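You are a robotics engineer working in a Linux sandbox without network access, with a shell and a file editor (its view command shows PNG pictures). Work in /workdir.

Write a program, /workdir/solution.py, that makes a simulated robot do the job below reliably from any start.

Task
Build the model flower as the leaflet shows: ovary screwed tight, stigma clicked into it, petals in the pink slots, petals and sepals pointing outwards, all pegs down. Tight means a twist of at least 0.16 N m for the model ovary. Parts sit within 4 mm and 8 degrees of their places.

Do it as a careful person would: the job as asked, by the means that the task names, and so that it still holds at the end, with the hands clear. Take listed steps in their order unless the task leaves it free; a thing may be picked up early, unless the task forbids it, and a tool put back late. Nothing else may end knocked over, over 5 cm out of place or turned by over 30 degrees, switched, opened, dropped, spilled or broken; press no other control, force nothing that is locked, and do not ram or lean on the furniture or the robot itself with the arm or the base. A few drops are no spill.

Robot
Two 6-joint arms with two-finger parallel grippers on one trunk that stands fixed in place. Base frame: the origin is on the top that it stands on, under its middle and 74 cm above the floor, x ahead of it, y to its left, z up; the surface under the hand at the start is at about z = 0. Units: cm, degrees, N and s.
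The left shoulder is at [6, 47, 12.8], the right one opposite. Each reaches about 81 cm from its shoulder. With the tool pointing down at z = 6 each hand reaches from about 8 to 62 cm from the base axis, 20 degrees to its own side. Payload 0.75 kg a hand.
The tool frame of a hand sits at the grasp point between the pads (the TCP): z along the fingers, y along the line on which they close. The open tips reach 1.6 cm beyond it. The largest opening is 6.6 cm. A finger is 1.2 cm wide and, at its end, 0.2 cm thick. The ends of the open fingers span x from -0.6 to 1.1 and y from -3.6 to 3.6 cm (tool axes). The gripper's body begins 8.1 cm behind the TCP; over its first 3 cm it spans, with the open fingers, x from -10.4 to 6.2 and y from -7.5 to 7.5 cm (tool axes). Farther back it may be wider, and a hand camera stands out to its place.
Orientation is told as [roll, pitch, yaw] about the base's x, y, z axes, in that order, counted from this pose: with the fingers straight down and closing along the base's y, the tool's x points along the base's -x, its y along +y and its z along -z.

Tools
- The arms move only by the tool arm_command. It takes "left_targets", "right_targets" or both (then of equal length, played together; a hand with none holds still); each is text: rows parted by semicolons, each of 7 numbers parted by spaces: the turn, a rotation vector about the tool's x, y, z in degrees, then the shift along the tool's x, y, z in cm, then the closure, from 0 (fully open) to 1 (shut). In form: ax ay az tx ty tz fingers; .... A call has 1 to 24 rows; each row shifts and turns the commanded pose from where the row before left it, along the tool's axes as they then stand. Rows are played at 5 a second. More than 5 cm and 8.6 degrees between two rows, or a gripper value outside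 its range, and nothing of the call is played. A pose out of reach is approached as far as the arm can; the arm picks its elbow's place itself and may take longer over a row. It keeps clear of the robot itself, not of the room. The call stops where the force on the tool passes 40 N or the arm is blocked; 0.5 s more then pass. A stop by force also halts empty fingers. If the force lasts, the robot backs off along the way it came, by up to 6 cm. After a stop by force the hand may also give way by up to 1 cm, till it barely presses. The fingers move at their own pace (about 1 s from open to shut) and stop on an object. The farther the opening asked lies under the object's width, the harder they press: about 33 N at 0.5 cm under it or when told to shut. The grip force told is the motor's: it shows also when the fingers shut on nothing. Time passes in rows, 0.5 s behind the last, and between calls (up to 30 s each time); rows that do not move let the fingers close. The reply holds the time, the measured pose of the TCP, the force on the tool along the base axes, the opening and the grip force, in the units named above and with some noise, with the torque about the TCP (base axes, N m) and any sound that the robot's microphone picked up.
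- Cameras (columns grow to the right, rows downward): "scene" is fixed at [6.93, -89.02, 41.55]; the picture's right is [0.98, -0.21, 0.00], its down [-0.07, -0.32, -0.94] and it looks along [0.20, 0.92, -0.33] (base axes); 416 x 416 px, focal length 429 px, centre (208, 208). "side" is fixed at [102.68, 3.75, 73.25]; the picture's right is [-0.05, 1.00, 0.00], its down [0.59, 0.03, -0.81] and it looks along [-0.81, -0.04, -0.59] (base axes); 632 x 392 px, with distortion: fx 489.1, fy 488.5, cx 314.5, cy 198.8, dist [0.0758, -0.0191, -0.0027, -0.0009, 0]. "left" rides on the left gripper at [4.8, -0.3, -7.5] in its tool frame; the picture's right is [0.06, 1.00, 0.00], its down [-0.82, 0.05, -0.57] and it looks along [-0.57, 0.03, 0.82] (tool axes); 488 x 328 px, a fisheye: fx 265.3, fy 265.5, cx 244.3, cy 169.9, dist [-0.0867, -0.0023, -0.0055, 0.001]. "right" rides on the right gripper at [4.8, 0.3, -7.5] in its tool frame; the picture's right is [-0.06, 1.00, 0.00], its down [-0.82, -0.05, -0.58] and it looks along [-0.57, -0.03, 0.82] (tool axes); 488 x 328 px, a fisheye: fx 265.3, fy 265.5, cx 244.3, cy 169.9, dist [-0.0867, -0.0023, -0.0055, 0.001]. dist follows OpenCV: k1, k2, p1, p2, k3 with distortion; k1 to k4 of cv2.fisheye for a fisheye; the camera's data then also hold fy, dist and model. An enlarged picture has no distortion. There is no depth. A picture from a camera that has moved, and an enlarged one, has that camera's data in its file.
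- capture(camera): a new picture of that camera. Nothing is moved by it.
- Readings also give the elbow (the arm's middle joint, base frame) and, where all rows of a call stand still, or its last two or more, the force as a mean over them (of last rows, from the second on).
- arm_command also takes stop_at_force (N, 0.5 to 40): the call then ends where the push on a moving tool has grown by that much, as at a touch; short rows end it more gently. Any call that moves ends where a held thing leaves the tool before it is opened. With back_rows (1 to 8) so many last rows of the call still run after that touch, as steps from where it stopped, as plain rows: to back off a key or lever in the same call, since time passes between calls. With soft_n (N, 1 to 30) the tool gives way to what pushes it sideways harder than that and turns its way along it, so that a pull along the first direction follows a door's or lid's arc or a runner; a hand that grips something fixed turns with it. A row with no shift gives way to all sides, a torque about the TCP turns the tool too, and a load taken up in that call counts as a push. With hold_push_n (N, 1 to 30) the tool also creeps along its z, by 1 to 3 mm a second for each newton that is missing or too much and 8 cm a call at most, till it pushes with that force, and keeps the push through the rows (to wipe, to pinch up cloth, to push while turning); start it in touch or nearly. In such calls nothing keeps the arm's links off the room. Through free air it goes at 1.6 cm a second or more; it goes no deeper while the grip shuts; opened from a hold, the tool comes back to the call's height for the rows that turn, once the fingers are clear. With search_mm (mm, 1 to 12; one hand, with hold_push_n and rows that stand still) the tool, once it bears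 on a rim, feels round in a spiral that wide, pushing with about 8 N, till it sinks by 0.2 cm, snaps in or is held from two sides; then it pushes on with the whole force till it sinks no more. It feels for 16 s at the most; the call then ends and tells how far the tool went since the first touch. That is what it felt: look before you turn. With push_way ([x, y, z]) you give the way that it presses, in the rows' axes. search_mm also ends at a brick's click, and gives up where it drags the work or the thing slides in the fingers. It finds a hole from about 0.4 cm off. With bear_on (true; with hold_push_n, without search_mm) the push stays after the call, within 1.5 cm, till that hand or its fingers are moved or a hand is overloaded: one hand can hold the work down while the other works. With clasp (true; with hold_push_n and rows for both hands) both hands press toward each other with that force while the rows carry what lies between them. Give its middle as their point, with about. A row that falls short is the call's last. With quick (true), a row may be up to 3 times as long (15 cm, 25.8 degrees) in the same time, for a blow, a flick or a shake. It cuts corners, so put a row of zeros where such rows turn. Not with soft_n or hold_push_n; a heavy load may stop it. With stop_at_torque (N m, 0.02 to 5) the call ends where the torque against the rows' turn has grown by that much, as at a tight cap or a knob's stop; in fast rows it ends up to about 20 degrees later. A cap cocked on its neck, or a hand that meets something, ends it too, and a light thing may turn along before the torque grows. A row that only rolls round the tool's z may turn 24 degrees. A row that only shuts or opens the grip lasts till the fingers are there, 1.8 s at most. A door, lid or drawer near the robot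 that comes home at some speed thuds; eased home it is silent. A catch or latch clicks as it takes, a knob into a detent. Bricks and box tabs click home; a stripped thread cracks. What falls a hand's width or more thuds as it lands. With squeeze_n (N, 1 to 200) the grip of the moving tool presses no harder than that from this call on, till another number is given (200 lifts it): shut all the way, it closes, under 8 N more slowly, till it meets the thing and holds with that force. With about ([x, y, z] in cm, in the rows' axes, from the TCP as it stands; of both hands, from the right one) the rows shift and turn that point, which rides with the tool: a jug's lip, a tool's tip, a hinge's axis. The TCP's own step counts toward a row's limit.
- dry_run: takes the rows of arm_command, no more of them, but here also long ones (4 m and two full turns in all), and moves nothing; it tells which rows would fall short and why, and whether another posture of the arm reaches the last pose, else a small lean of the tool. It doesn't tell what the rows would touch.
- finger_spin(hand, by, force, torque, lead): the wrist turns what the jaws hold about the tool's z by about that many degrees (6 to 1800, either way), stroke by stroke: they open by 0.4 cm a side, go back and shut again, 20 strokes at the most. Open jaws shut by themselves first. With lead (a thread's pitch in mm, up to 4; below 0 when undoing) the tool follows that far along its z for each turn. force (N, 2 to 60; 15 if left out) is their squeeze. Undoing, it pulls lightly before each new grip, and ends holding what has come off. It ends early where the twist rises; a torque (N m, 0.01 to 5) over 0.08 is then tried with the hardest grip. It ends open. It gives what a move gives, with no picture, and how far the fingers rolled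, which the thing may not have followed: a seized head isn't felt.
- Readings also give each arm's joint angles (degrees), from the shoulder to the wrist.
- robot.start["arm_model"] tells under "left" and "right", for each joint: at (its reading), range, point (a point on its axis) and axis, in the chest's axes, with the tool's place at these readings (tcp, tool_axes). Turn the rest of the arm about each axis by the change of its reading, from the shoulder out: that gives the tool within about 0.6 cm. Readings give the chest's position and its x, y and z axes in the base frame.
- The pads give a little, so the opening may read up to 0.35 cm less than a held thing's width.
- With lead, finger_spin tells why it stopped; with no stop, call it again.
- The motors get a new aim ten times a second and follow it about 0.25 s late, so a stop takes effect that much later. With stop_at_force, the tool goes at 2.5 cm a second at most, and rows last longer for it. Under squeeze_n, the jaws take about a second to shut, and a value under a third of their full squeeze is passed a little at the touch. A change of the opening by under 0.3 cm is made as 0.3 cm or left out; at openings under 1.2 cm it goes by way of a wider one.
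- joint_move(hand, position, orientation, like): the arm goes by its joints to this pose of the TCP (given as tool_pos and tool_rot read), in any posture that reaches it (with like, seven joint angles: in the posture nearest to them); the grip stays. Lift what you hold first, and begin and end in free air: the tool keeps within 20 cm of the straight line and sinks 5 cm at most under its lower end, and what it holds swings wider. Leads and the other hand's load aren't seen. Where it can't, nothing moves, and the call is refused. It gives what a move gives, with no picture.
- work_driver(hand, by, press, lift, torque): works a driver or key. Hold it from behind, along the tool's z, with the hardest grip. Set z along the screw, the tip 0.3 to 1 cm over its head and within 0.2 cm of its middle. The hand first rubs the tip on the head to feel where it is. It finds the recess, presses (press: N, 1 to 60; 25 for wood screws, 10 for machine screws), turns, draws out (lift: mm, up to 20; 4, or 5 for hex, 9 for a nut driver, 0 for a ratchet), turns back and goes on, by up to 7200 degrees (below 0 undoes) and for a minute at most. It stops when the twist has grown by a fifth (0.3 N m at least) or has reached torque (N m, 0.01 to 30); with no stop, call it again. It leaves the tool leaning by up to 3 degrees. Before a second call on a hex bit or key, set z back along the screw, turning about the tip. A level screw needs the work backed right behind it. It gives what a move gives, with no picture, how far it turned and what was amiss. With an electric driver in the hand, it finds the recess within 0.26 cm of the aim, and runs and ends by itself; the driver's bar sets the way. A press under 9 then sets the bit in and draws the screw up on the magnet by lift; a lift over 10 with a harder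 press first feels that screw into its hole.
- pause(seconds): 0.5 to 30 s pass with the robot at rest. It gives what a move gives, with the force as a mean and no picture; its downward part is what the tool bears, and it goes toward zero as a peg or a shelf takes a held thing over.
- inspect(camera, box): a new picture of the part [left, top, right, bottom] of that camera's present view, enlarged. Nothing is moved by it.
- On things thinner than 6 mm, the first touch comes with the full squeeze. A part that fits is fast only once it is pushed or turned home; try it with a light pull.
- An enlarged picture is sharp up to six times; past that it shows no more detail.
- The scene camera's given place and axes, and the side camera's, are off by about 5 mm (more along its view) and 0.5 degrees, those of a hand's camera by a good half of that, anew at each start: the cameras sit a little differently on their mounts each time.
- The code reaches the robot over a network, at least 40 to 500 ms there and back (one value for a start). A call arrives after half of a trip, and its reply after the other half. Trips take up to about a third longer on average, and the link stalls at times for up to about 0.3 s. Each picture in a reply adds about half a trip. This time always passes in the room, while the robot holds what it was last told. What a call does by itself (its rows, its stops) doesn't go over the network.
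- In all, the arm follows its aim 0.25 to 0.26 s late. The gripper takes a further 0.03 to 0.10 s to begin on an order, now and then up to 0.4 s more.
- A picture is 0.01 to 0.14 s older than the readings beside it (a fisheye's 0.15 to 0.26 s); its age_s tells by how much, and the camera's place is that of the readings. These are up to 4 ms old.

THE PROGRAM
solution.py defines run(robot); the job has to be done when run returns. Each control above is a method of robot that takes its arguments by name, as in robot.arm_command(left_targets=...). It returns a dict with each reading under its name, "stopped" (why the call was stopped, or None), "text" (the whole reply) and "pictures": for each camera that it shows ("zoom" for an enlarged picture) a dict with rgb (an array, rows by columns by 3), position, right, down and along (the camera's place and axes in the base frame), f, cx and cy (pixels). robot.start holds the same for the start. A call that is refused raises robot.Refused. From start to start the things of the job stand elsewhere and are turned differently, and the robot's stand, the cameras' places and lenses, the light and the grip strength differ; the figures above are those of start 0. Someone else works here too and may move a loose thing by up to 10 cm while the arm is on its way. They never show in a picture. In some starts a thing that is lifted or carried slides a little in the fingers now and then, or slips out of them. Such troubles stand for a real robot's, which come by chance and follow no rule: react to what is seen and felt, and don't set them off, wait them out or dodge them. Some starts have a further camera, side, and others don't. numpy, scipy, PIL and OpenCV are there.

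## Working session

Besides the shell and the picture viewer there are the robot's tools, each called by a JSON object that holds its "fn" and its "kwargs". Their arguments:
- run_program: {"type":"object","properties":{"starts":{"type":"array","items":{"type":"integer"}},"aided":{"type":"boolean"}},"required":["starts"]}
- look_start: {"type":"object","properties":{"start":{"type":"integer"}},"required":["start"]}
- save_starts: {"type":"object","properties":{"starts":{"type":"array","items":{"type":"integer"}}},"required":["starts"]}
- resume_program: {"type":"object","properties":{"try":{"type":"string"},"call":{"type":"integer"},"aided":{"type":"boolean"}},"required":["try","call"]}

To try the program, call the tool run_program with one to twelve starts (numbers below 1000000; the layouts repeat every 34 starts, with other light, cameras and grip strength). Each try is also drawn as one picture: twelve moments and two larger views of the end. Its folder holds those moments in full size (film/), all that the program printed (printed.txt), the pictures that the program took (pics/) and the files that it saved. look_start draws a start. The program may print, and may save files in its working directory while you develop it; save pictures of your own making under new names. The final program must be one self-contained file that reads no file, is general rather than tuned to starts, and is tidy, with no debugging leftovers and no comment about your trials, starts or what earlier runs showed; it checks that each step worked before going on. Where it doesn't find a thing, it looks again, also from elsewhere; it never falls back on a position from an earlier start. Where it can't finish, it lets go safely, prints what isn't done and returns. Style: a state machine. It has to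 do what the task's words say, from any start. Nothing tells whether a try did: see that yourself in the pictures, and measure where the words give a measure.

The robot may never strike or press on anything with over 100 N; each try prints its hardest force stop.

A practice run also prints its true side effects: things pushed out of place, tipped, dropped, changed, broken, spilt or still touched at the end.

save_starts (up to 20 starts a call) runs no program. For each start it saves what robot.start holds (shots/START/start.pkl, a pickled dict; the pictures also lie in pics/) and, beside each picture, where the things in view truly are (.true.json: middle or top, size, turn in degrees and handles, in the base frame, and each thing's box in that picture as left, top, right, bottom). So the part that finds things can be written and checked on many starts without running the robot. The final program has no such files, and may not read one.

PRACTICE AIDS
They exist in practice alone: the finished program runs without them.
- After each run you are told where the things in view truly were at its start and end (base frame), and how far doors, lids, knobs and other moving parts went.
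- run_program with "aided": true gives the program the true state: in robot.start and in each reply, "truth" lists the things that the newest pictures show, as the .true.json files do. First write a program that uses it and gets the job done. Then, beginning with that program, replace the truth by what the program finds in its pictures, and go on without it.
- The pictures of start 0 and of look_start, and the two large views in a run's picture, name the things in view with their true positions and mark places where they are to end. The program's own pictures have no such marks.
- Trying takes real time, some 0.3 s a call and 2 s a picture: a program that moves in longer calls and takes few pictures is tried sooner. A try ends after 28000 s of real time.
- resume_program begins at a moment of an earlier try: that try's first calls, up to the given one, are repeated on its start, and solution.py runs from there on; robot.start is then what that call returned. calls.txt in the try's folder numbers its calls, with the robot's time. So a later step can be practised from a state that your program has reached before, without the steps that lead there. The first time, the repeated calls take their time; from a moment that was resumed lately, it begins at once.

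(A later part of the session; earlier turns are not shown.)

{"fn": "run_program", "kwargs": {"starts": [0], "aided": true}}

```text
start 0: the program ran to its end; ended at 1 s after 12 calls; force stops 0; side effects: none; picture: runs/004_start0/film.png
truly, at the start (base frame, cm): flower model stand middle [39.6, -4.7, 6.3], turned -78.0 degrees; model petal middle [23.1, 39.8, 1.4], turned 166.0 degrees; model sepal middle [26.1, -21.5, 2.0], turned -90.0 degrees; model stamen middle [41.5, -21.5, 4.8], turned -90.0 degrees; model petal middle [26.9, 26.7, 2.8], turned -85.0 degrees; model sepal middle [26.1, -26.5, 2.0], turned -90.0 degrees; model stamen middle [41.5, -26.5, 4.8], turned -90.0 degrees; model petal middle [27.6, 18.1, 2.8], turned -85.0 degrees; model sepal middle [23.1, -31.8, 1.9], turned -87.0 degrees; model stamen middle [41.5, -31.5, 4.8], turned -90.0 degrees; model petal middle [35.6, 39.2, 1.4], turned 146.0 degrees; model sepal middle [26.1, -36.5, 2.0], turned -90.0 degrees; model stamen middle [41.5, -36.5, 4.8], turned -90.0 degrees; model petal middle [37.8, 27.7, 2.8], turned -85.0 degrees; model sepal middle [26.1, -41.5, 2.0], turned -90.0 degrees; model stamen middle [41.5, -41.5, 4.8], turned -90.0 degrees
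truly, at the end (base frame, cm): flower model stand middle [39.6, -4.7, 6.3], turned -78.0 degrees; model petal middle [23.1, 39.8, 1.4], turned 166.0 degrees; model sepal middle [26.1, -21.5, 2.0], turned -90.0 degrees; model stamen middle [41.5, -21.5, 4.8], turned -90.0 degrees; model petal middle [26.9, 26.7, 2.8], turned -85.0 degrees; model sepal middle [26.1, -26.5, 2.0], turned -90.0 degrees; model stamen middle [41.5, -26.5, 4.8], turned -90.0 degrees; model petal middle [27.6, 18.1, 2.8], turned -85.0 degrees; model sepal middle [23.1, -31.8, 1.9], turned -87.0 degrees; model stamen middle [41.5, -31.5, 4.8], turned -90.0 degrees; model petal middle [35.6, 39.2, 1.4], turned 146.0 degrees; model sepal middle [26.1, -36.5, 2.0], turned -90.0 degrees; model stamen middle [41.5, -36.5, 4.8], turned -90.0 degrees; model petal middle [37.8, 27.7, 2.8], turned -85.0 degrees; model sepal middle [26.1, -41.5, 2.0], turned -90.0 degrees; model stamen middle [41.5, -41.5, 4.8], turned -90.0 degrees
own': array([-0.071 , -0.3247, -0.9431]), 'along': array([ 0.2016,  0.9214, -0.3324]), 'f': 1621.6, 'cx': 49.2, 'cy': -196.7, 'age_s': 0.063} (416, 416, 3)
3.47 times; it has an f, cx and cy of its own
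{'position': array([  6.93, -89.02,  41.55]), 'right': array([ 0.9769, -0.2137,  0.    ]), 'down': array([-0.071 , -0.3247, -0.9431]), 'along': array([ 0.2016,  0.9214, -0.3324]), 'f': 1486.5, 'cx': -266.9, 'cy': -76.3, 'age_s': 0.077} (416, 416, 3)
3.72 times; it has an f, cx and cy of its own
{'position': array([102.68,   3.75,  73.25]), 'right': array([-0.0468,  0.9989,  0.    ]), 'down': array([ 0.5861,  0.0275, -0.8098]), 'along': array([-0.8089, -0.0379, -0.5867]), 'f': 1820.5, 'cx': 434.6, 'cy': -153.3, 'age_s': 0.068} (389, 632, 3)
3.55 times; it has an f, cx and cy of its own
{'position': array([102.68,   3.75,  73.25]), 'right': array([-0.0468,  0.9989,  0.    ]), 'down': array([ 0.5861,  0.0275, -0.8098]), 'along': array([-0.8089, -0.0379, -0.5867]), 'f': 1736.2, 'cx': -185.6, 'cy': -127.9, 'age_s': 0.081} (389, 632, 3)
3.55 times; it has an f, cx and cy of its own
{'position': array([102.68,   3.75,  73.25]), 'right': array([-0.0468,  0.9989,  0.    ]), 'down': array([ 0.5861,  0.0275, -0.8098]), 'along': array([-0.8089, -0.0379, -0.5867]), 'f': 1738.7, 'cx': 899.9, 'cy': -92.8, 'age_s': 0.094} (389, 632, 3)
7.82 times; it has an f, cx and cy of its own
{'position': array([102.68,   3.75,  73.25]), 'right': array([-0.0468,  0.9989,  0.    ]), 'down': array([ 0.5861,  0.0275, -0.8098]), 'along': array([-0.8089, -0.0379, -0.5867]), 'f': 3824.0, 'cx': -349.6, 'cy': -633.8, 'age_s': 0.051} (389, 632, 3)
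1.09 times; it has an f, cx and cy of its own
{'position': array([23.98,  3.65, 34.02]), 'right': array([-0.053 ,  0.9983,  0.0227]), 'down': array([0.8232, 0.0309, 0.5669]), 'along': array([ 0.5652,  0.0487, -0.8235]), 'f': 289.8, 'cx': 229.4, 'cy': 107.2, 'age_s': 0.203} (488, 488, 3)
2.82 times; it has an f, cx and cy of its own
{'position': array([23.98,  3.65, 34.02]), 'right': array([-0.053 ,  0.9983,  0.0226]), 'down': array([0.8232, 0.0309, 0.5669]), 'along': array([ 0.5652,  0.0487, -0.8235]), 'f': 747.8, 'cx': 499.9, 'cy': 316.7, 'age_s': 0.217} (488, 488, 3)
0.83 times; it has an f, cx and cy of its own
{'position': array([23.98,  3.65, 34.02]), 'right': array([-0.053 ,  0.9983,  0.0226]), 'down': array([0.8232, 0.0309, 0.5669]), 'along': array([ 0.5653,  0.0486, -0.8235]), 'f': 220.6, 'cx': 14.6, 'cy': 473.0, 'age_s': 0.207} (488, 488, 3)
```

```bash
cd /workdir; ls runs/004_start0 runs/004_start0/pics; cat runs/004_start0/calls.txt; cat > dev/mont.py <<'E'
import sys,cv2,numpy as np
def mont(files,out,cols=3,h=480):
    ims=[]
    for f in files:
        im=cv2.imread(f) if isinstance(f,str) else f
        s=h/im.shape[0]
        im=cv2.resize(im,None,fx=s,fy=s,interpolation=cv2.INTER_CUBIC if s>1 else cv2.INTER_AREA)
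        if isinstance(f,str): cv2.putText(im,'/'.join(f.split('/')[-3:]).replace('/pics','')[-28:],(4,14),0,0.45,(0,255,255),1)
        ims.append(im)
    w=max(i.shape[1] for i in ims)
    rows=(len(ims)+cols-1)//cols
    M=np.zeros((rows*h,cols*w,3),np.uint8)
    for k,i in enumerate(ims):
        M[k//cols*h:k//cols*h+i.shape[0],k%cols*w:k%cols*w+i.shape[1]]=i[:h]
    cv2.imwrite(out,M)
if __name__=='__main__':
    mont(sys.argv[4:],sys.argv[1],int(sys.argv[2]),int(sys.argv[3]))
E
cd runs/004_start0/pics; python3 /workdir/dev/mont.py /workdir/view/a.png 2 800 $(ls *zoom*.png | head -4);  python3 /workdir/dev/mont.py /workdir/view/b.png 2 500 $(ls *zoom*.png | tail -n +6 | head -4)
```

```text
runs/004_start0:
calls.txt
film
film.png
pics
printed.txt
solution.py

runs/004_start0/pics:
000_left.json
000_left.png
000_right.json
000_right.png
000_scene.json
000_scene.png
000_side.json
000_side.png
001_zoom.json
001_zoom.png
002_zoom.json
002_zoom.png
003_zoom.json
003_zoom.png
004_zoom.json
004_zoom.png
005_zoom.json
005_zoom.png
006_zoom.json
006_zoom.png
007_zoom.json
007_zoom.png
008_zoom.json
008_zoom.png
009_zoom.json
009_zoom.png
010_zoom.json
010_zoom.png
011_zoom.json
011_zoom.png
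012_zoom.json
012_zoom.png
1 0.1 s inspect
2 0.2 s inspect
3 0.2 s inspect
4 0.3 s inspect
5 0.4 s inspect
6 0.5 s inspect
7 0.6 s inspect
8 0.7 s inspect
9 0.8 s inspect
10 0.8 s inspect
11 0.9 s inspect
12 1.0 s inspect
```

View /workdir/view/a.png

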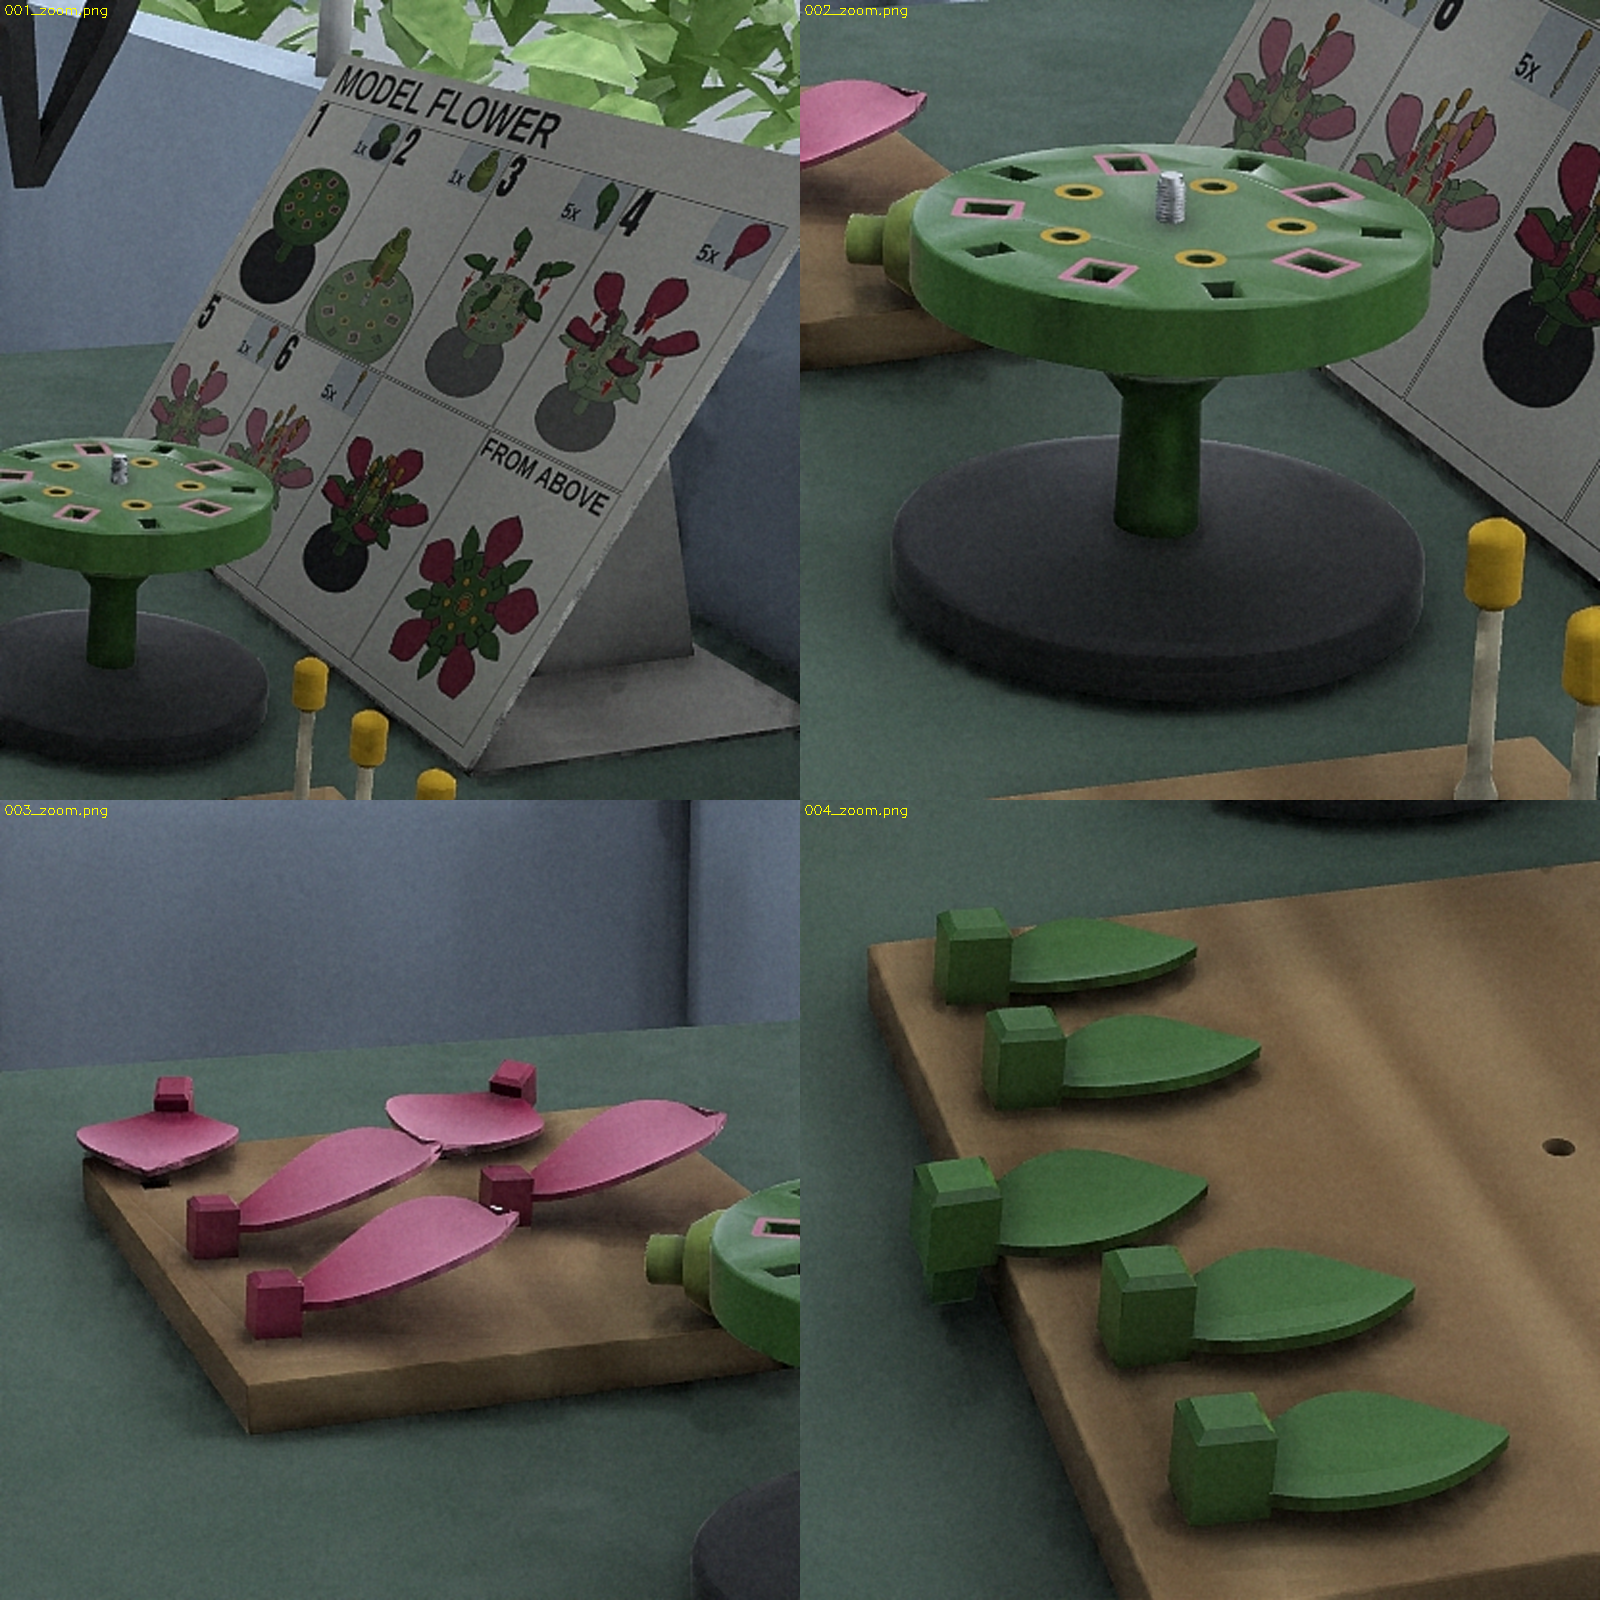

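View /workdir/view/b.png

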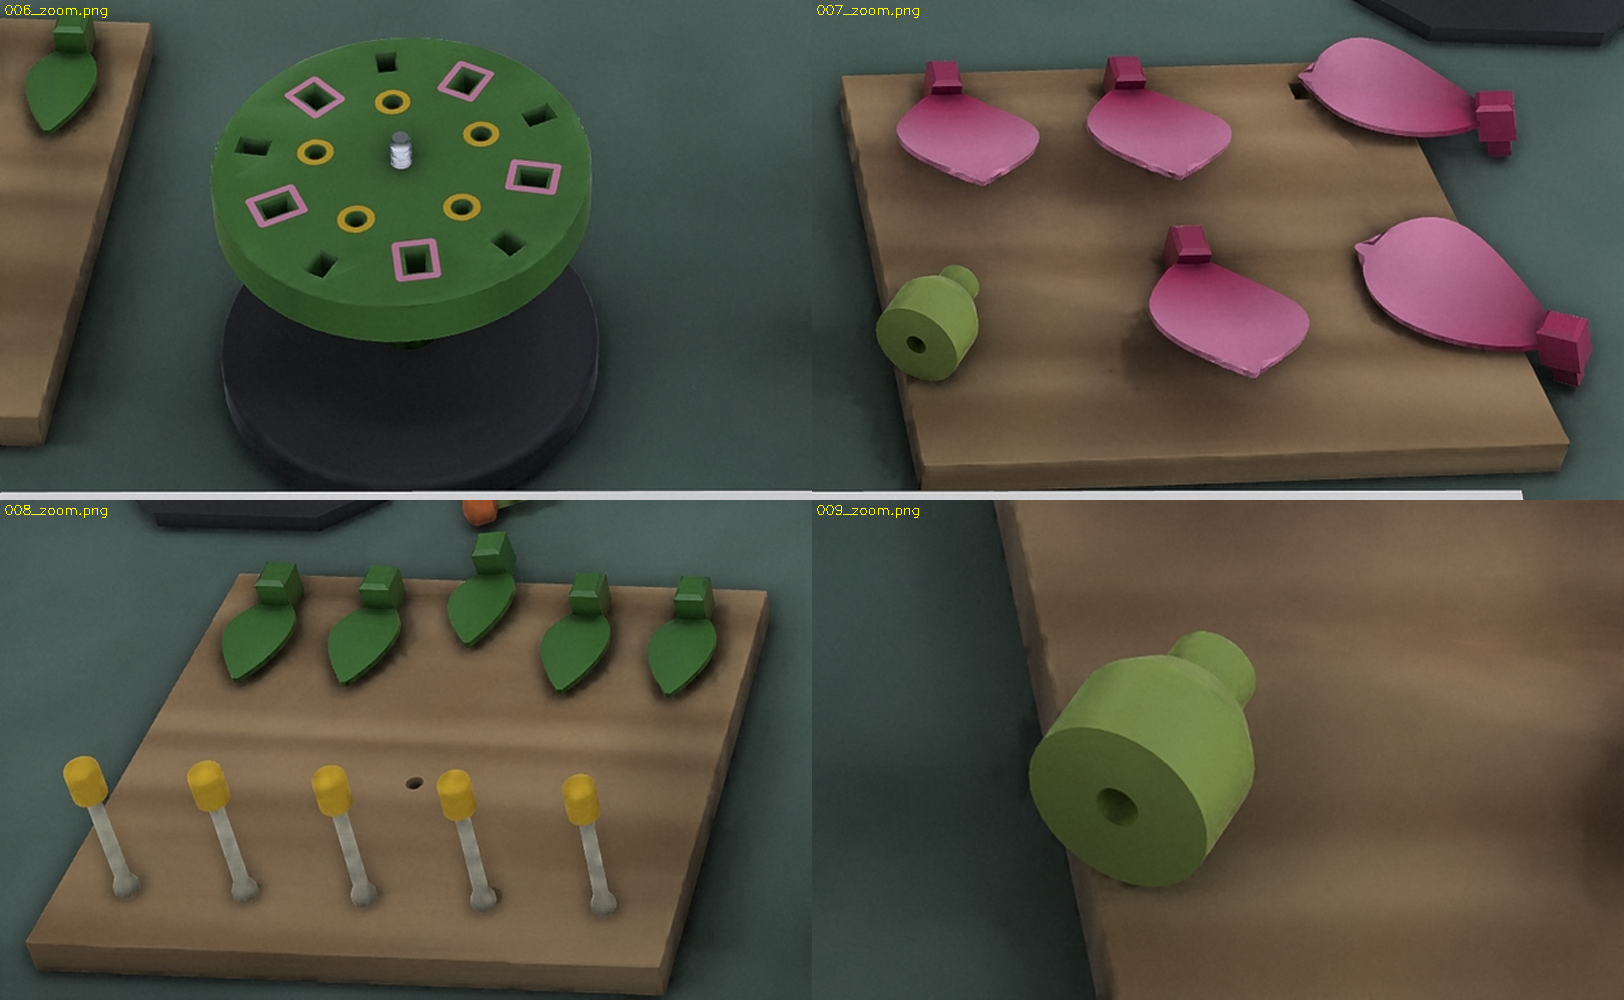

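```bash
cd /workdir; python3 - <<'E'
import sys; sys.path.insert(0,'dev')
from mont import mont
import cv2
for k in range(4):
    ims=[]
    for s in range(k*9,min(34,k*9+9)):
        im=cv2.imread(f'shots/{s}/pics/000_side.png')
        im=im[110:]
        cv2.putText(im,str(s),(4,20),0,0.7,(0,255,255),2)
        ims.append(im)
    mont(ims,f'view/s{k}.png',3,282)
E
```

```text
(no output)
```

View /workdir/view/s0.png

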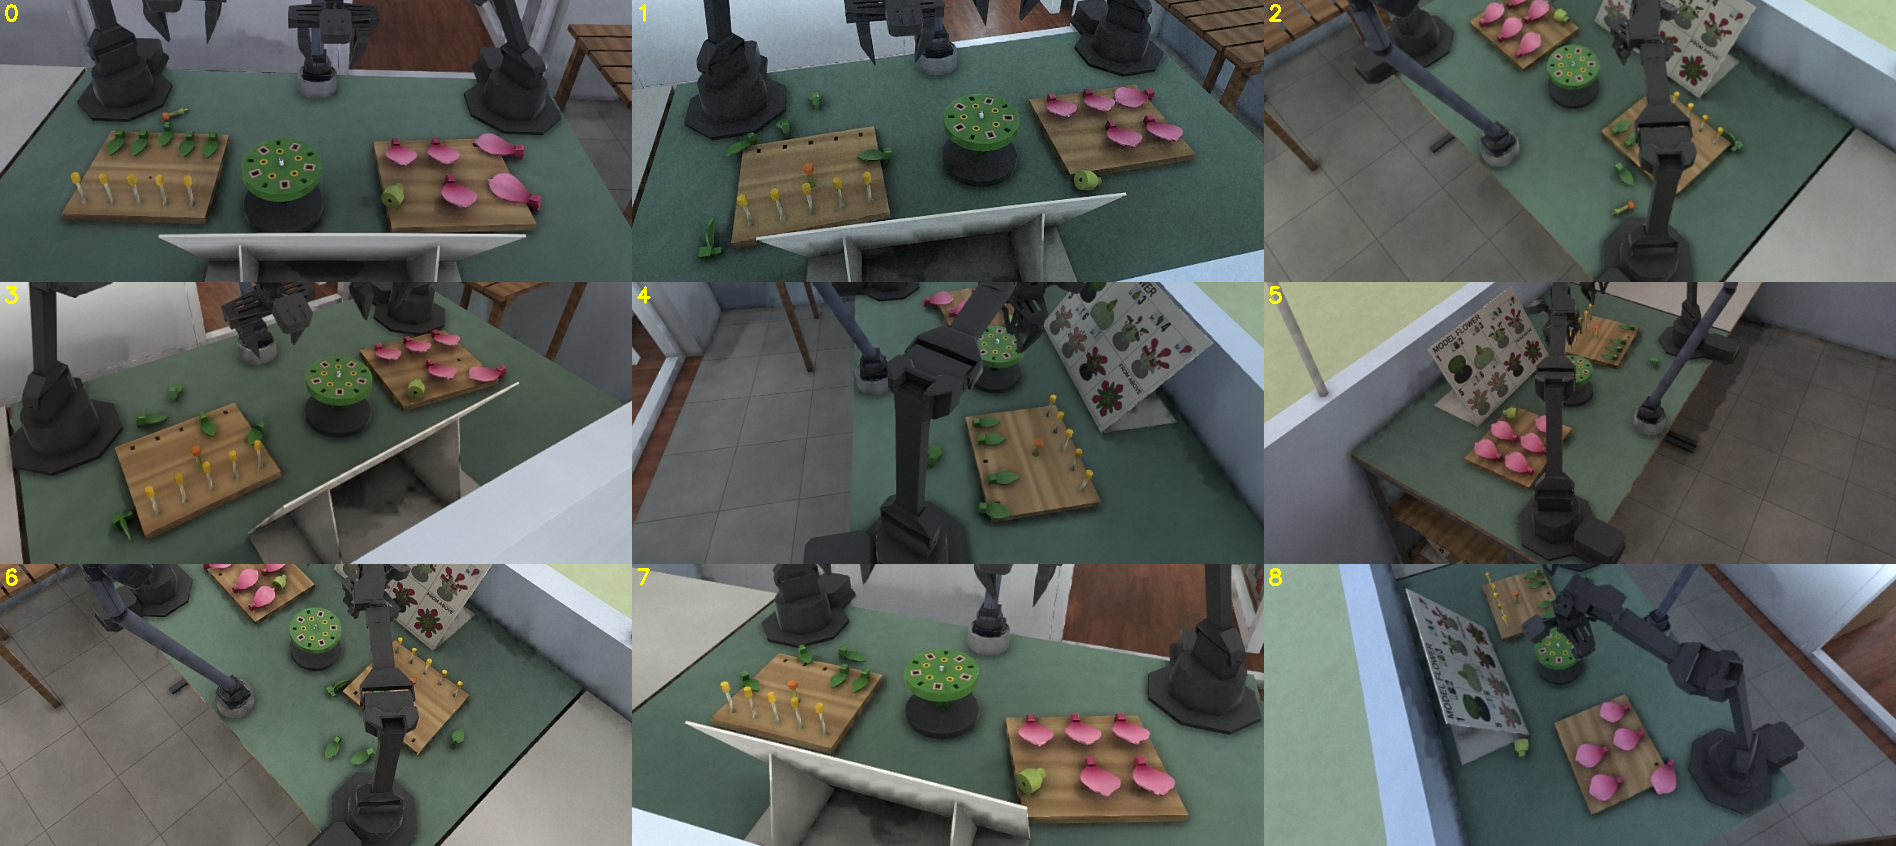

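View /workdir/view/s1.png

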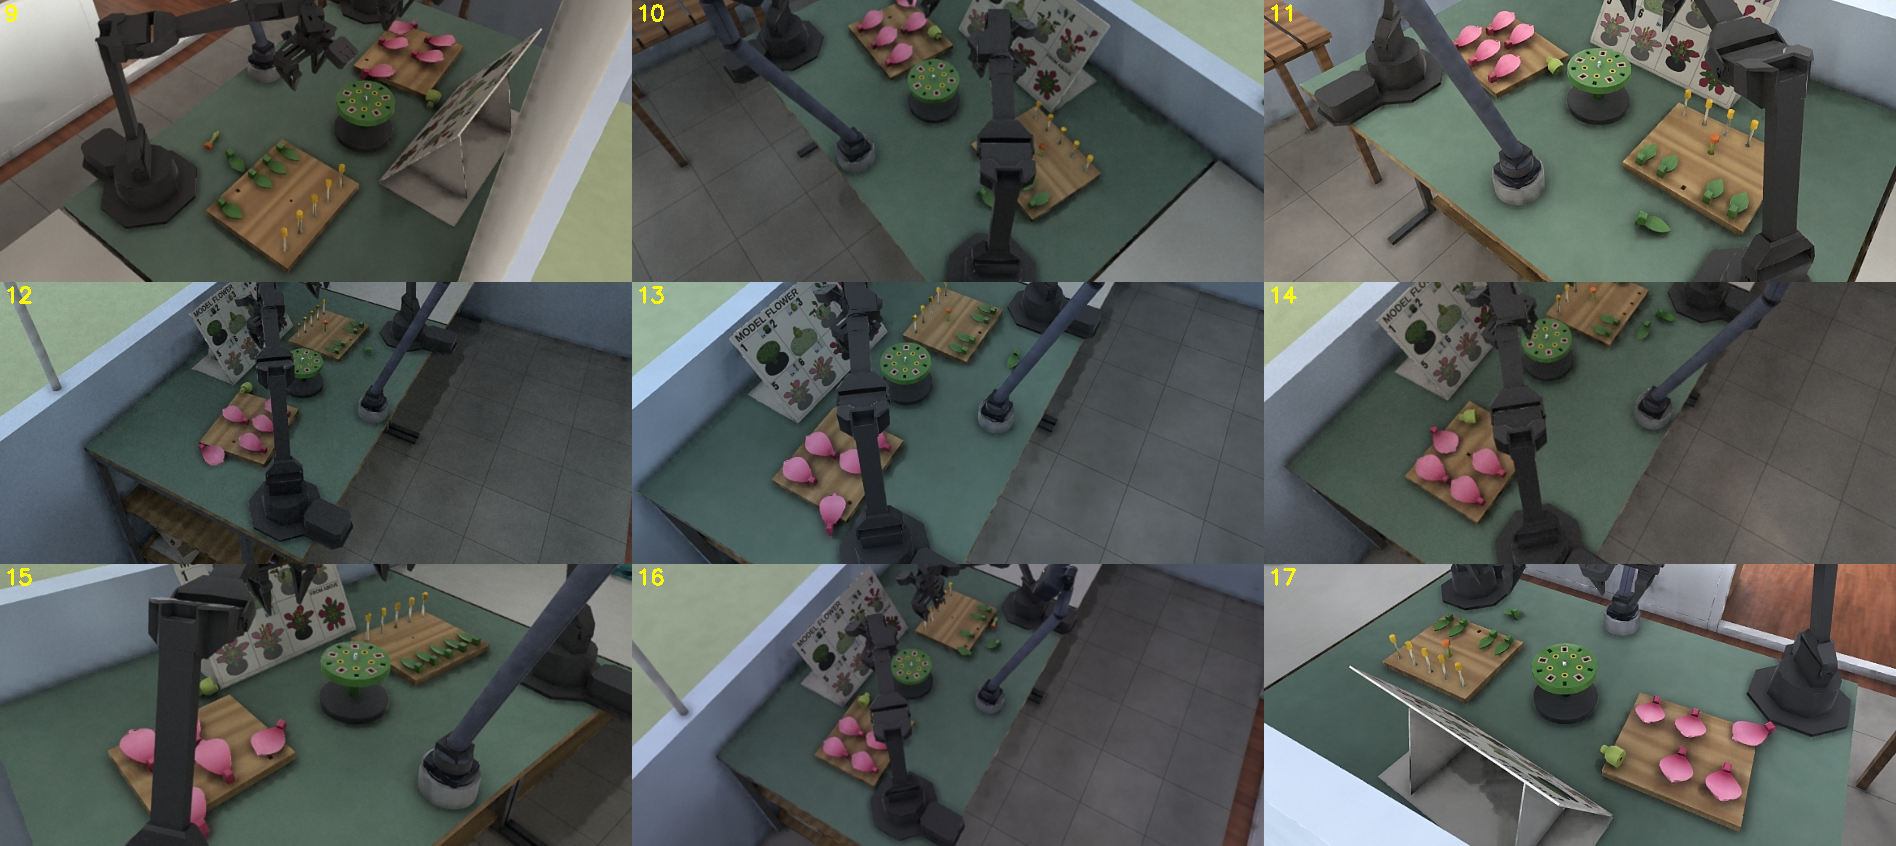

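View /workdir/view/s2.png

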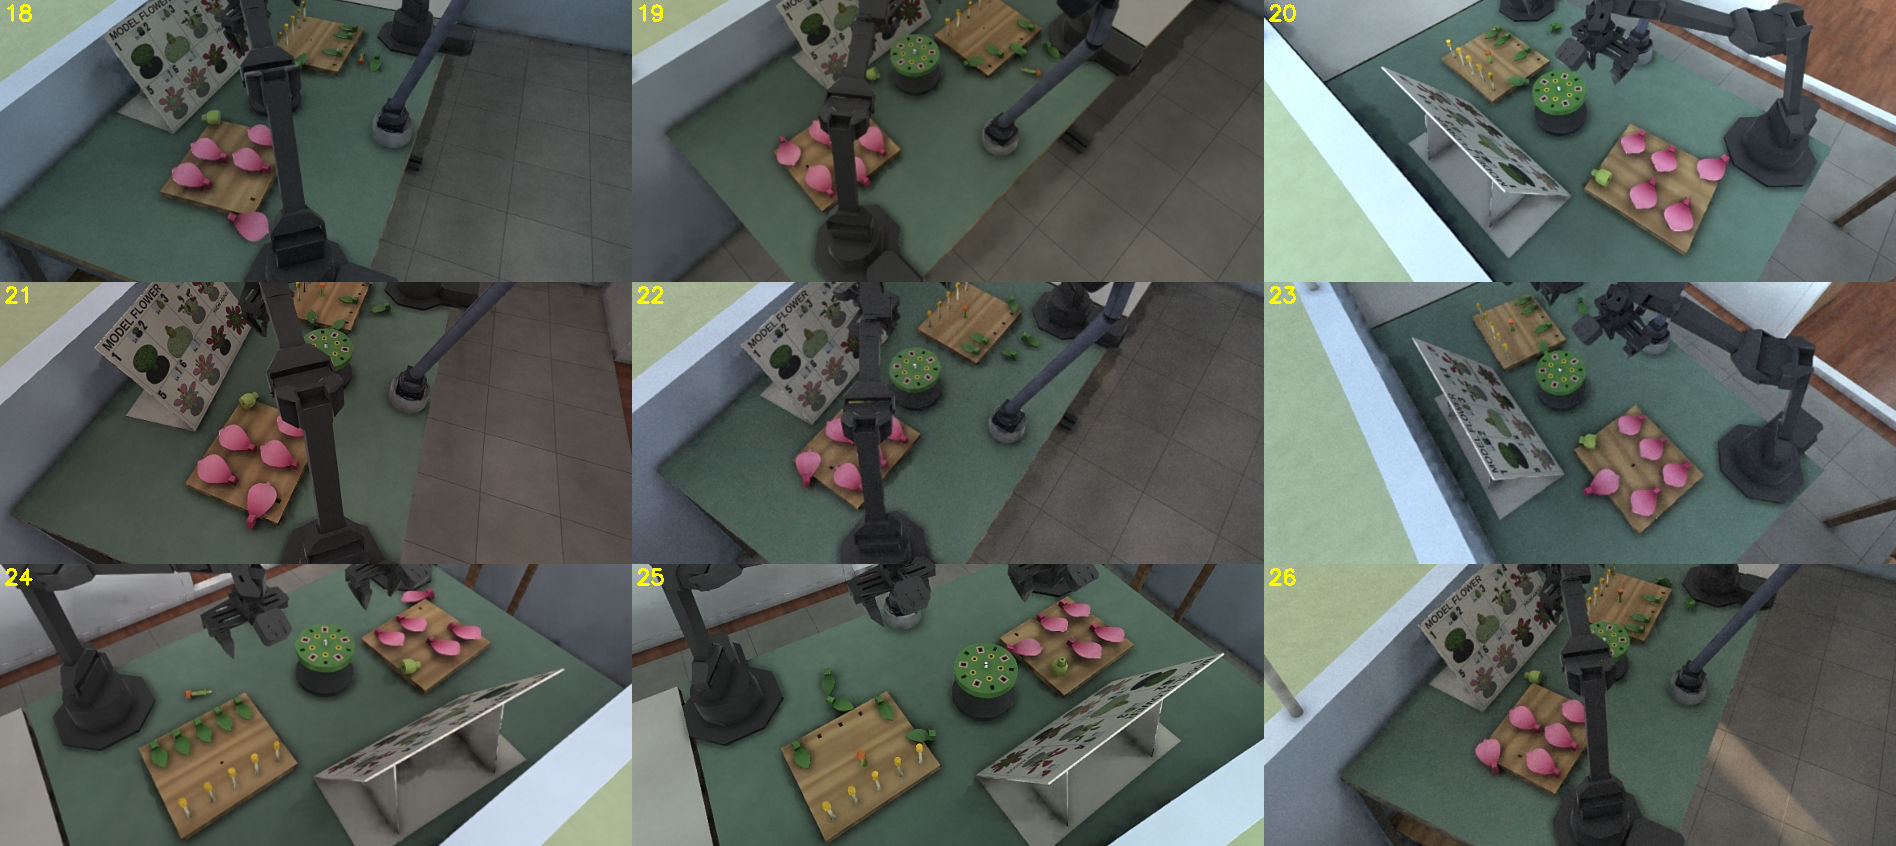

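View /workdir/view/s3.png

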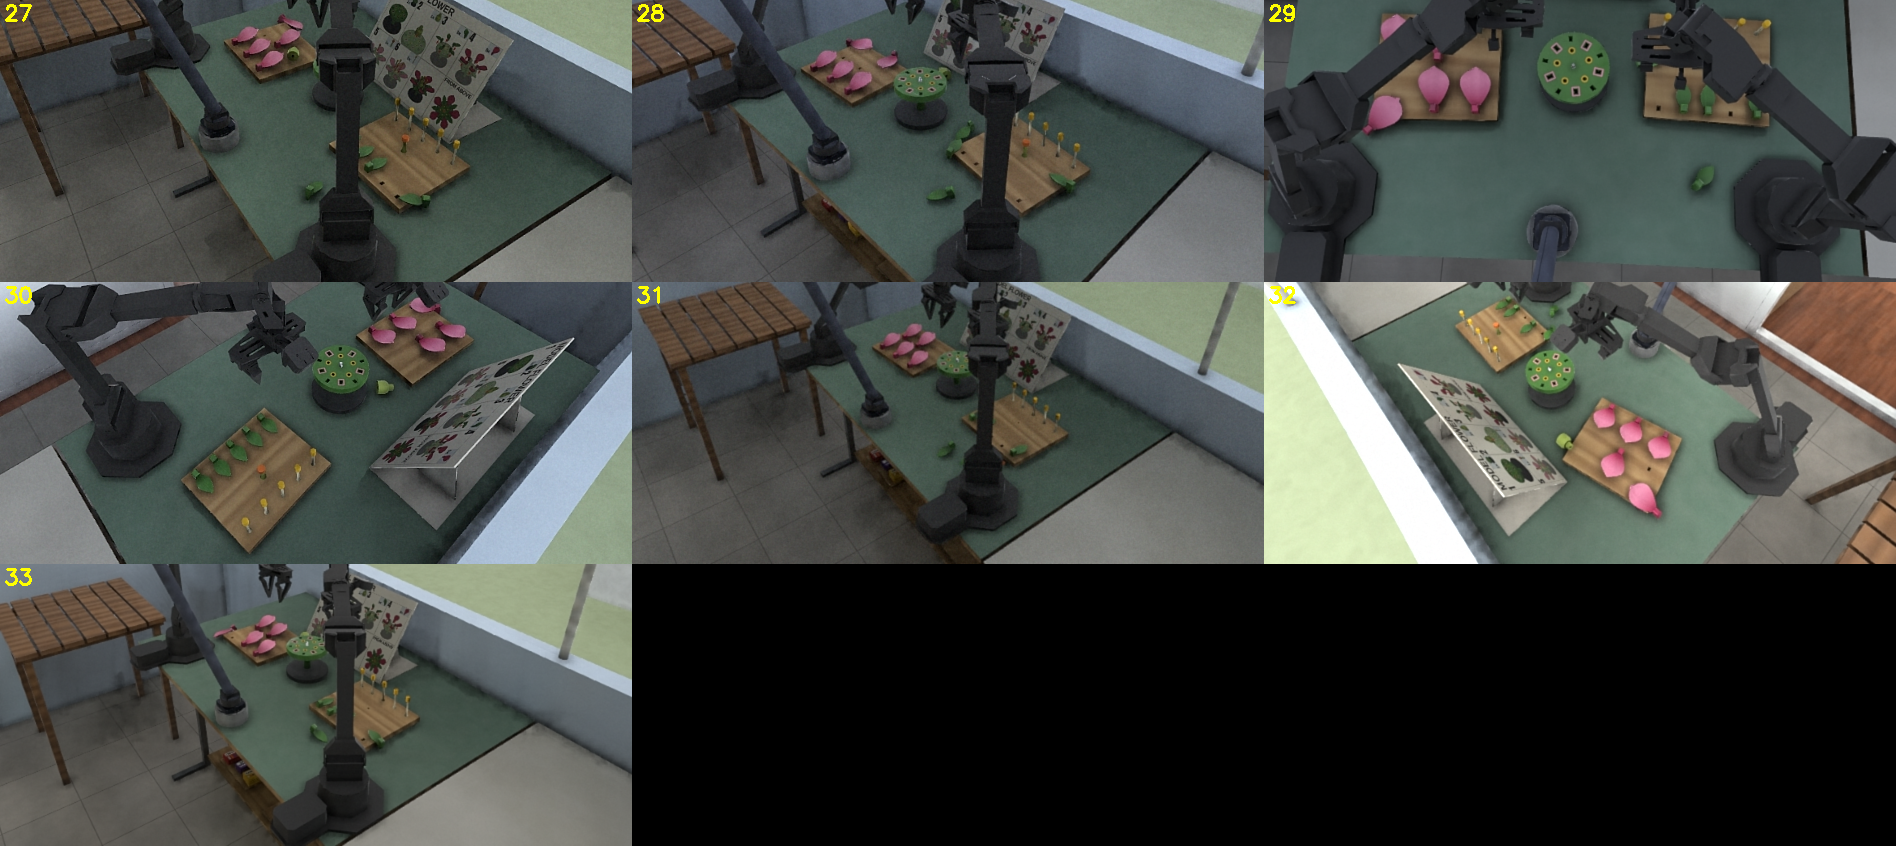

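```bash
cd /workdir
cat > solution.py <<'E'
import numpy as np, time, pickle, os
from scipy.spatial.transform import Rotation as Rot
R0=np.diag([-1.,1,-1])
def rpy(r): return Rot.from_euler('xyz',r,degrees=True).as_matrix()@R0
def run(robot):
    print(os.getcwd(), os.listdir('.'), os.path.exists('/workdir/dev'), os.cpu_count())
    print([a for a in dir(robot) if not a.startswith('_')])
    log=[]
    st=robot.start
    cmd={h:[np.array(st[h+'_tool_pos']),rpy(st[h+'_tool_rot'])] for h in('left','right')}
    def move(h,p,r,g=0,**kw):
        p=np.array(p,float); R=rpy(r); p0,Ra=cmd[h]
        rv=Rot.from_matrix(Ra.T@R).as_rotvec(degrees=True)
        n=int(max(1,np.ceil(np.linalg.norm(p-p0)/3),np.ceil(np.linalg.norm(rv)/8)))
        rows=[];Rc=Ra
        for i in range(n):
            t=Rc.T@((p-p0)/n); rows.append(' '.join('%.4f'%v for v in [*(rv/n),*t,g])); Rc=Rc@Rot.from_rotvec(rv/n,degrees=True).as_matrix()
        t0=time.time()
        for k in range(0,n,24):
            o=robot.arm_command(**{h+'_targets':';'.join(rows[k:k+24])},**kw)
        cmd[h]=[p,R]
        print(h,p,r,'->',o[h+'_tool_pos'],o[h+'_tool_rot'],o[h+'_wrist_force'],o[h+'_joint angles'],o['t'],o['stopped'],list(o.get('pictures',{})),'%.1fs'%(time.time()-t0))
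        return o
    def cap(h):
        t0=time.time(); o=robot.capture(camera=h); print('cap %.1fs'%(time.time()-t0), list(o.keys())); return o
    S=[t for t in st['truth'] if 'stand' in t['name']][0] if isinstance(st['truth'],list) else None
    print(S)
    sx,sy=S['centre'][:2]
    o=move('right',[25,-30,26],[0,0,0]); print(o['text'])
    o=move('left',[sx,sy,22],[0,0,0]); o=cap('left'); print(o['text'])
    o=robot.pause(seconds=1); print(o['text'])
    cap('left')
    for d in (.1,.2,.3,.4,.5,.4,.3,.2,.1,0,-.1,-.2,-.3):
        move('left',[sx+d,sy,22],[0,0,0])
    for d in (.1,.2,.3,.4,.5,.4,.3,.2,.1,0,-.1,-.2,-.3):
        move('left',[sx,sy,22+d],[0,0,0])
    for g in (0.5,0.75,1):
        move('left',[sx,sy,18],[0,0,0],g); o=robot.pause(seconds=1); print(o['left_gripper_width']); cap('left')
    robot.inspect(camera='left',box=[170,100,320,240])
    print(robot.dry_run(left_targets='0 0 90 0 0 0 0; 0 0 90 0 0 0 0; 0 0 90 0 0 0 0')['text'])
    print(robot.dry_run(left_targets='0 45 0 0 0 0 0;0 45 0 0 0 0 0')['text'])
    print(robot.dry_run(left_targets='0 -45 0 0 0 0 0;0 -45 0 0 0 0 0')['text'])
E
```

```text
(no output)
```

{"fn": "run_program", "kwargs": {"starts": [1], "aided": true}}

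```text
start 1: the program ran to its end; ended at 37 s after 44 calls; force stops 0; side effects: none; picture: runs/005_start1/film.png
truly, at the start (base frame, cm): flower model stand middle [34.4, 0.9, 6.3], turned -15.0 degrees; model petal middle [26.2, 39.5, 1.4], turned -174.0 degrees; model sepal middle [30.8, -19.5, 2.0], turned -179.0 degrees; model stamen middle [41.5, -21.5, 4.8], turned -90.0 degrees; model petal middle [27.1, 29.5, 2.8], turned -91.0 degrees; model sepal middle [42.2, -47.6, 1.5], turned -5.0 degrees; model stamen middle [41.5, -26.5, 4.8], turned -90.0 degrees; model petal middle [26.9, 20.9, 2.8], turned -91.0 degrees; model sepal middle [8.2, -30.2, 0.9], turned 92.0 degrees; model stamen middle [41.5, -31.5, 4.8], turned -90.0 degrees; model petal middle [38.4, 37.8, 2.8], turned -91.0 degrees; model sepal middle [15.9, -36.9, 0.9], turned 102.0 degrees; model stamen middle [41.5, -36.5, 4.8], turned -90.0 degrees; model petal middle [38.1, 29.2, 2.8], turned -91.0 degrees; model sepal middle [22.0, -44.8, 1.9], turned -136.0 degrees; model stamen middle [41.5, -41.5, 4.8], turned -90.0 degrees
truly, at the end (base frame, cm): flower model stand middle [34.4, 0.9, 6.3], turned -15.0 degrees; model petal middle [26.2, 39.5, 1.4], turned -174.0 degrees; model sepal middle [30.8, -19.5, 2.0], turned -179.0 degrees; model stamen middle [41.5, -21.5, 4.8], turned -90.0 degrees; model petal middle [27.1, 29.5, 2.8], turned -91.0 degrees; model sepal middle [42.2, -47.6, 1.5], turned -5.0 degrees; model stamen middle [41.5, -26.5, 4.8], turned -90.0 degrees; model petal middle [26.9, 20.9, 2.8], turned -91.0 degrees; model sepal middle [8.2, -30.2, 0.9], turned 92.0 degrees; model stamen middle [41.5, -31.5, 4.8], turned -90.0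 degrees; model petal middle [38.4, 37.8, 2.8], turned -91.0 degrees; model sepal middle [15.9, -36.9, 0.9], turned 102.0 degrees; model stamen middle [41.5, -36.5, 4.8], turned -90.0 degrees; model petal middle [38.1, 29.2, 2.8], turned -91.0 degrees; model sepal middle [22.0, -44.8, 1.9], turned -136.0 degrees; model stamen middle [41.5, -41.5, 4.8], turned -90.0 degrees
58.8] 19.2 None [] 2.0s
left [34.4  0.9 22.4] [0, 0, 0] -> [32.83, 2.5, 23.13] [0.9, 0.8, -0.1] [1.5, -1.7, 0.2] [58.8, 46.4, 0.0, 15.9, 0.2, 118.9, 58.8] 20.0 None [] 1.8s
left [34.4  0.9 22.5] [0, 0, 0] -> [32.84, 2.5, 23.0] [1.0, 0.8, -0.1] [3.4, -5.3, 1.3] [58.8, 45.6, 0.0, 17.9, 0.2, 117.9, 58.8] 20.9 None [] 1.9s
left [34.4  0.9 22.4] [0, 0, 0] -> [32.83, 2.53, 23.0] [1.1, 0.9, -0.1] [0.3, -0.9, -1.0] [58.8, 45.5, 0.0, 18.0, 0.2, 117.9, 58.8] 21.7 None [] 1.8s
left [34.4  0.9 22.3] [0, 0, 0] -> [32.78, 2.6, 23.56] [0.6, 0.6, -0.1] [-1.2, 3.3, -0.5] [58.8, 45.6, 0.0, 16.6, 0.3, 118.7, 58.8] 22.5 None [] 1.8s
left [34.4  0.9 22.2] [0, 0, 0] -> [32.89, 2.45, 23.21] [0.6, 0.6, -0.1] [2.5, -4.2, 1.2] [58.8, 45.5, 0.0, 17.5, 0.3, 117.8, 58.8] 23.4 None [] 2.2s
left [34.4  0.9 22.1] [0, 0, 0] -> [32.92, 2.42, 22.88] [0.8, 0.7, -0.1] [2.6, -5.7, 2.6] [58.8, 45.4, 0.0, 18.5, 0.3, 117.3, 58.8] 24.2 None [] 2.0s
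left [34.4  0.9 22. ] [0, 0, 0] -> [32.88, 2.44, 23.02] [0.8, 0.7, -0.1] [-1.8, 3.3, -1.6] [58.8, 45.5, 0.0, 17.8, 0.3, 117.7, 58.8] 25.0 None [] 1.7s
left [34.4  0.9 21.9] [0, 0, 0] -> [32.93, 2.36, 22.87] [0.7, 0.7, -0.1] [2.5, -4.5, 1.1] [58.8, 45.4, 0.0, 18.5, 0.3, 117.1, 58.8] 25.8 None [] 1.7s
left [34.4  0.9 21.8] [0, 0, 0] -> [32.91, 2.34, 22.37] [1.0, 0.8, -0.1] [4.4, -8.1, 1.6] [58.8, 44.2, 0.0, 21.8, 0.3, 115.3, 58.8] 26.8 None [] 1.9s
left [34.4  0.9 21.7] [0, 0, 0] -> [32.94, 2.34, 22.26] [1.0, 0.8, -0.1] [4.8, -8.1, 2.4] [58.8, 43.9, 0.0, 22.6, 0.3, 114.8, 58.8] 27.6 None [] 1.6s
left [34.4  0.9 18. ] [0, 0, 0] -> [32.89, 2.49, 18.59] [1.1, 0.8, 0.0] [5.5, -8.4, 2.1] [58.8, 37.5, 0.0, 41.8, 0.2, 102.1, 58.8] 28.6 None [] 2.2s
3.29
cap 1.1s ['stopped', 'text', 'taken', 'truth', 'pictures']
left [34.4  0.9 18. ] [0, 0, 0] -> [32.79, 2.51, 18.55] [1.1, 1.0, 0.0] [2.9, -3.9, 0.7] [58.8, 37.3, 0.0, 42.1, 0.3, 102.0, 58.8] 31.4 None [] 2.4s
1.6
cap 1.8s ['stopped', 'text', 'taken', 'truth', 'pictures']
left [34.4  0.9 18. ] [0, 0, 0] -> [32.81, 2.53, 18.6] [1.1, 0.9, 0.0] [3.3, -6.1, 2.0] [58.8, 37.3, 0.0, 42.2, 0.2, 102.0, 58.8] 34.3 None [] 2.5s
0.0
cap 1.4s ['stopped', 'text', 'taken', 'truth', 'pictures']
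left hand would fall short: row 3 (row 3: joint 6 at its end (1 is at the shoulder); short by 0.1 cm and 36.0 degrees; another posture of the arm reaches the last pose)
left hand would fall short: row 1, 2 (row 1: the arm is stretched; short by 0.2 cm and 30.0 degrees; no clear posture reaches the last pose from here)
every row is in reach
```

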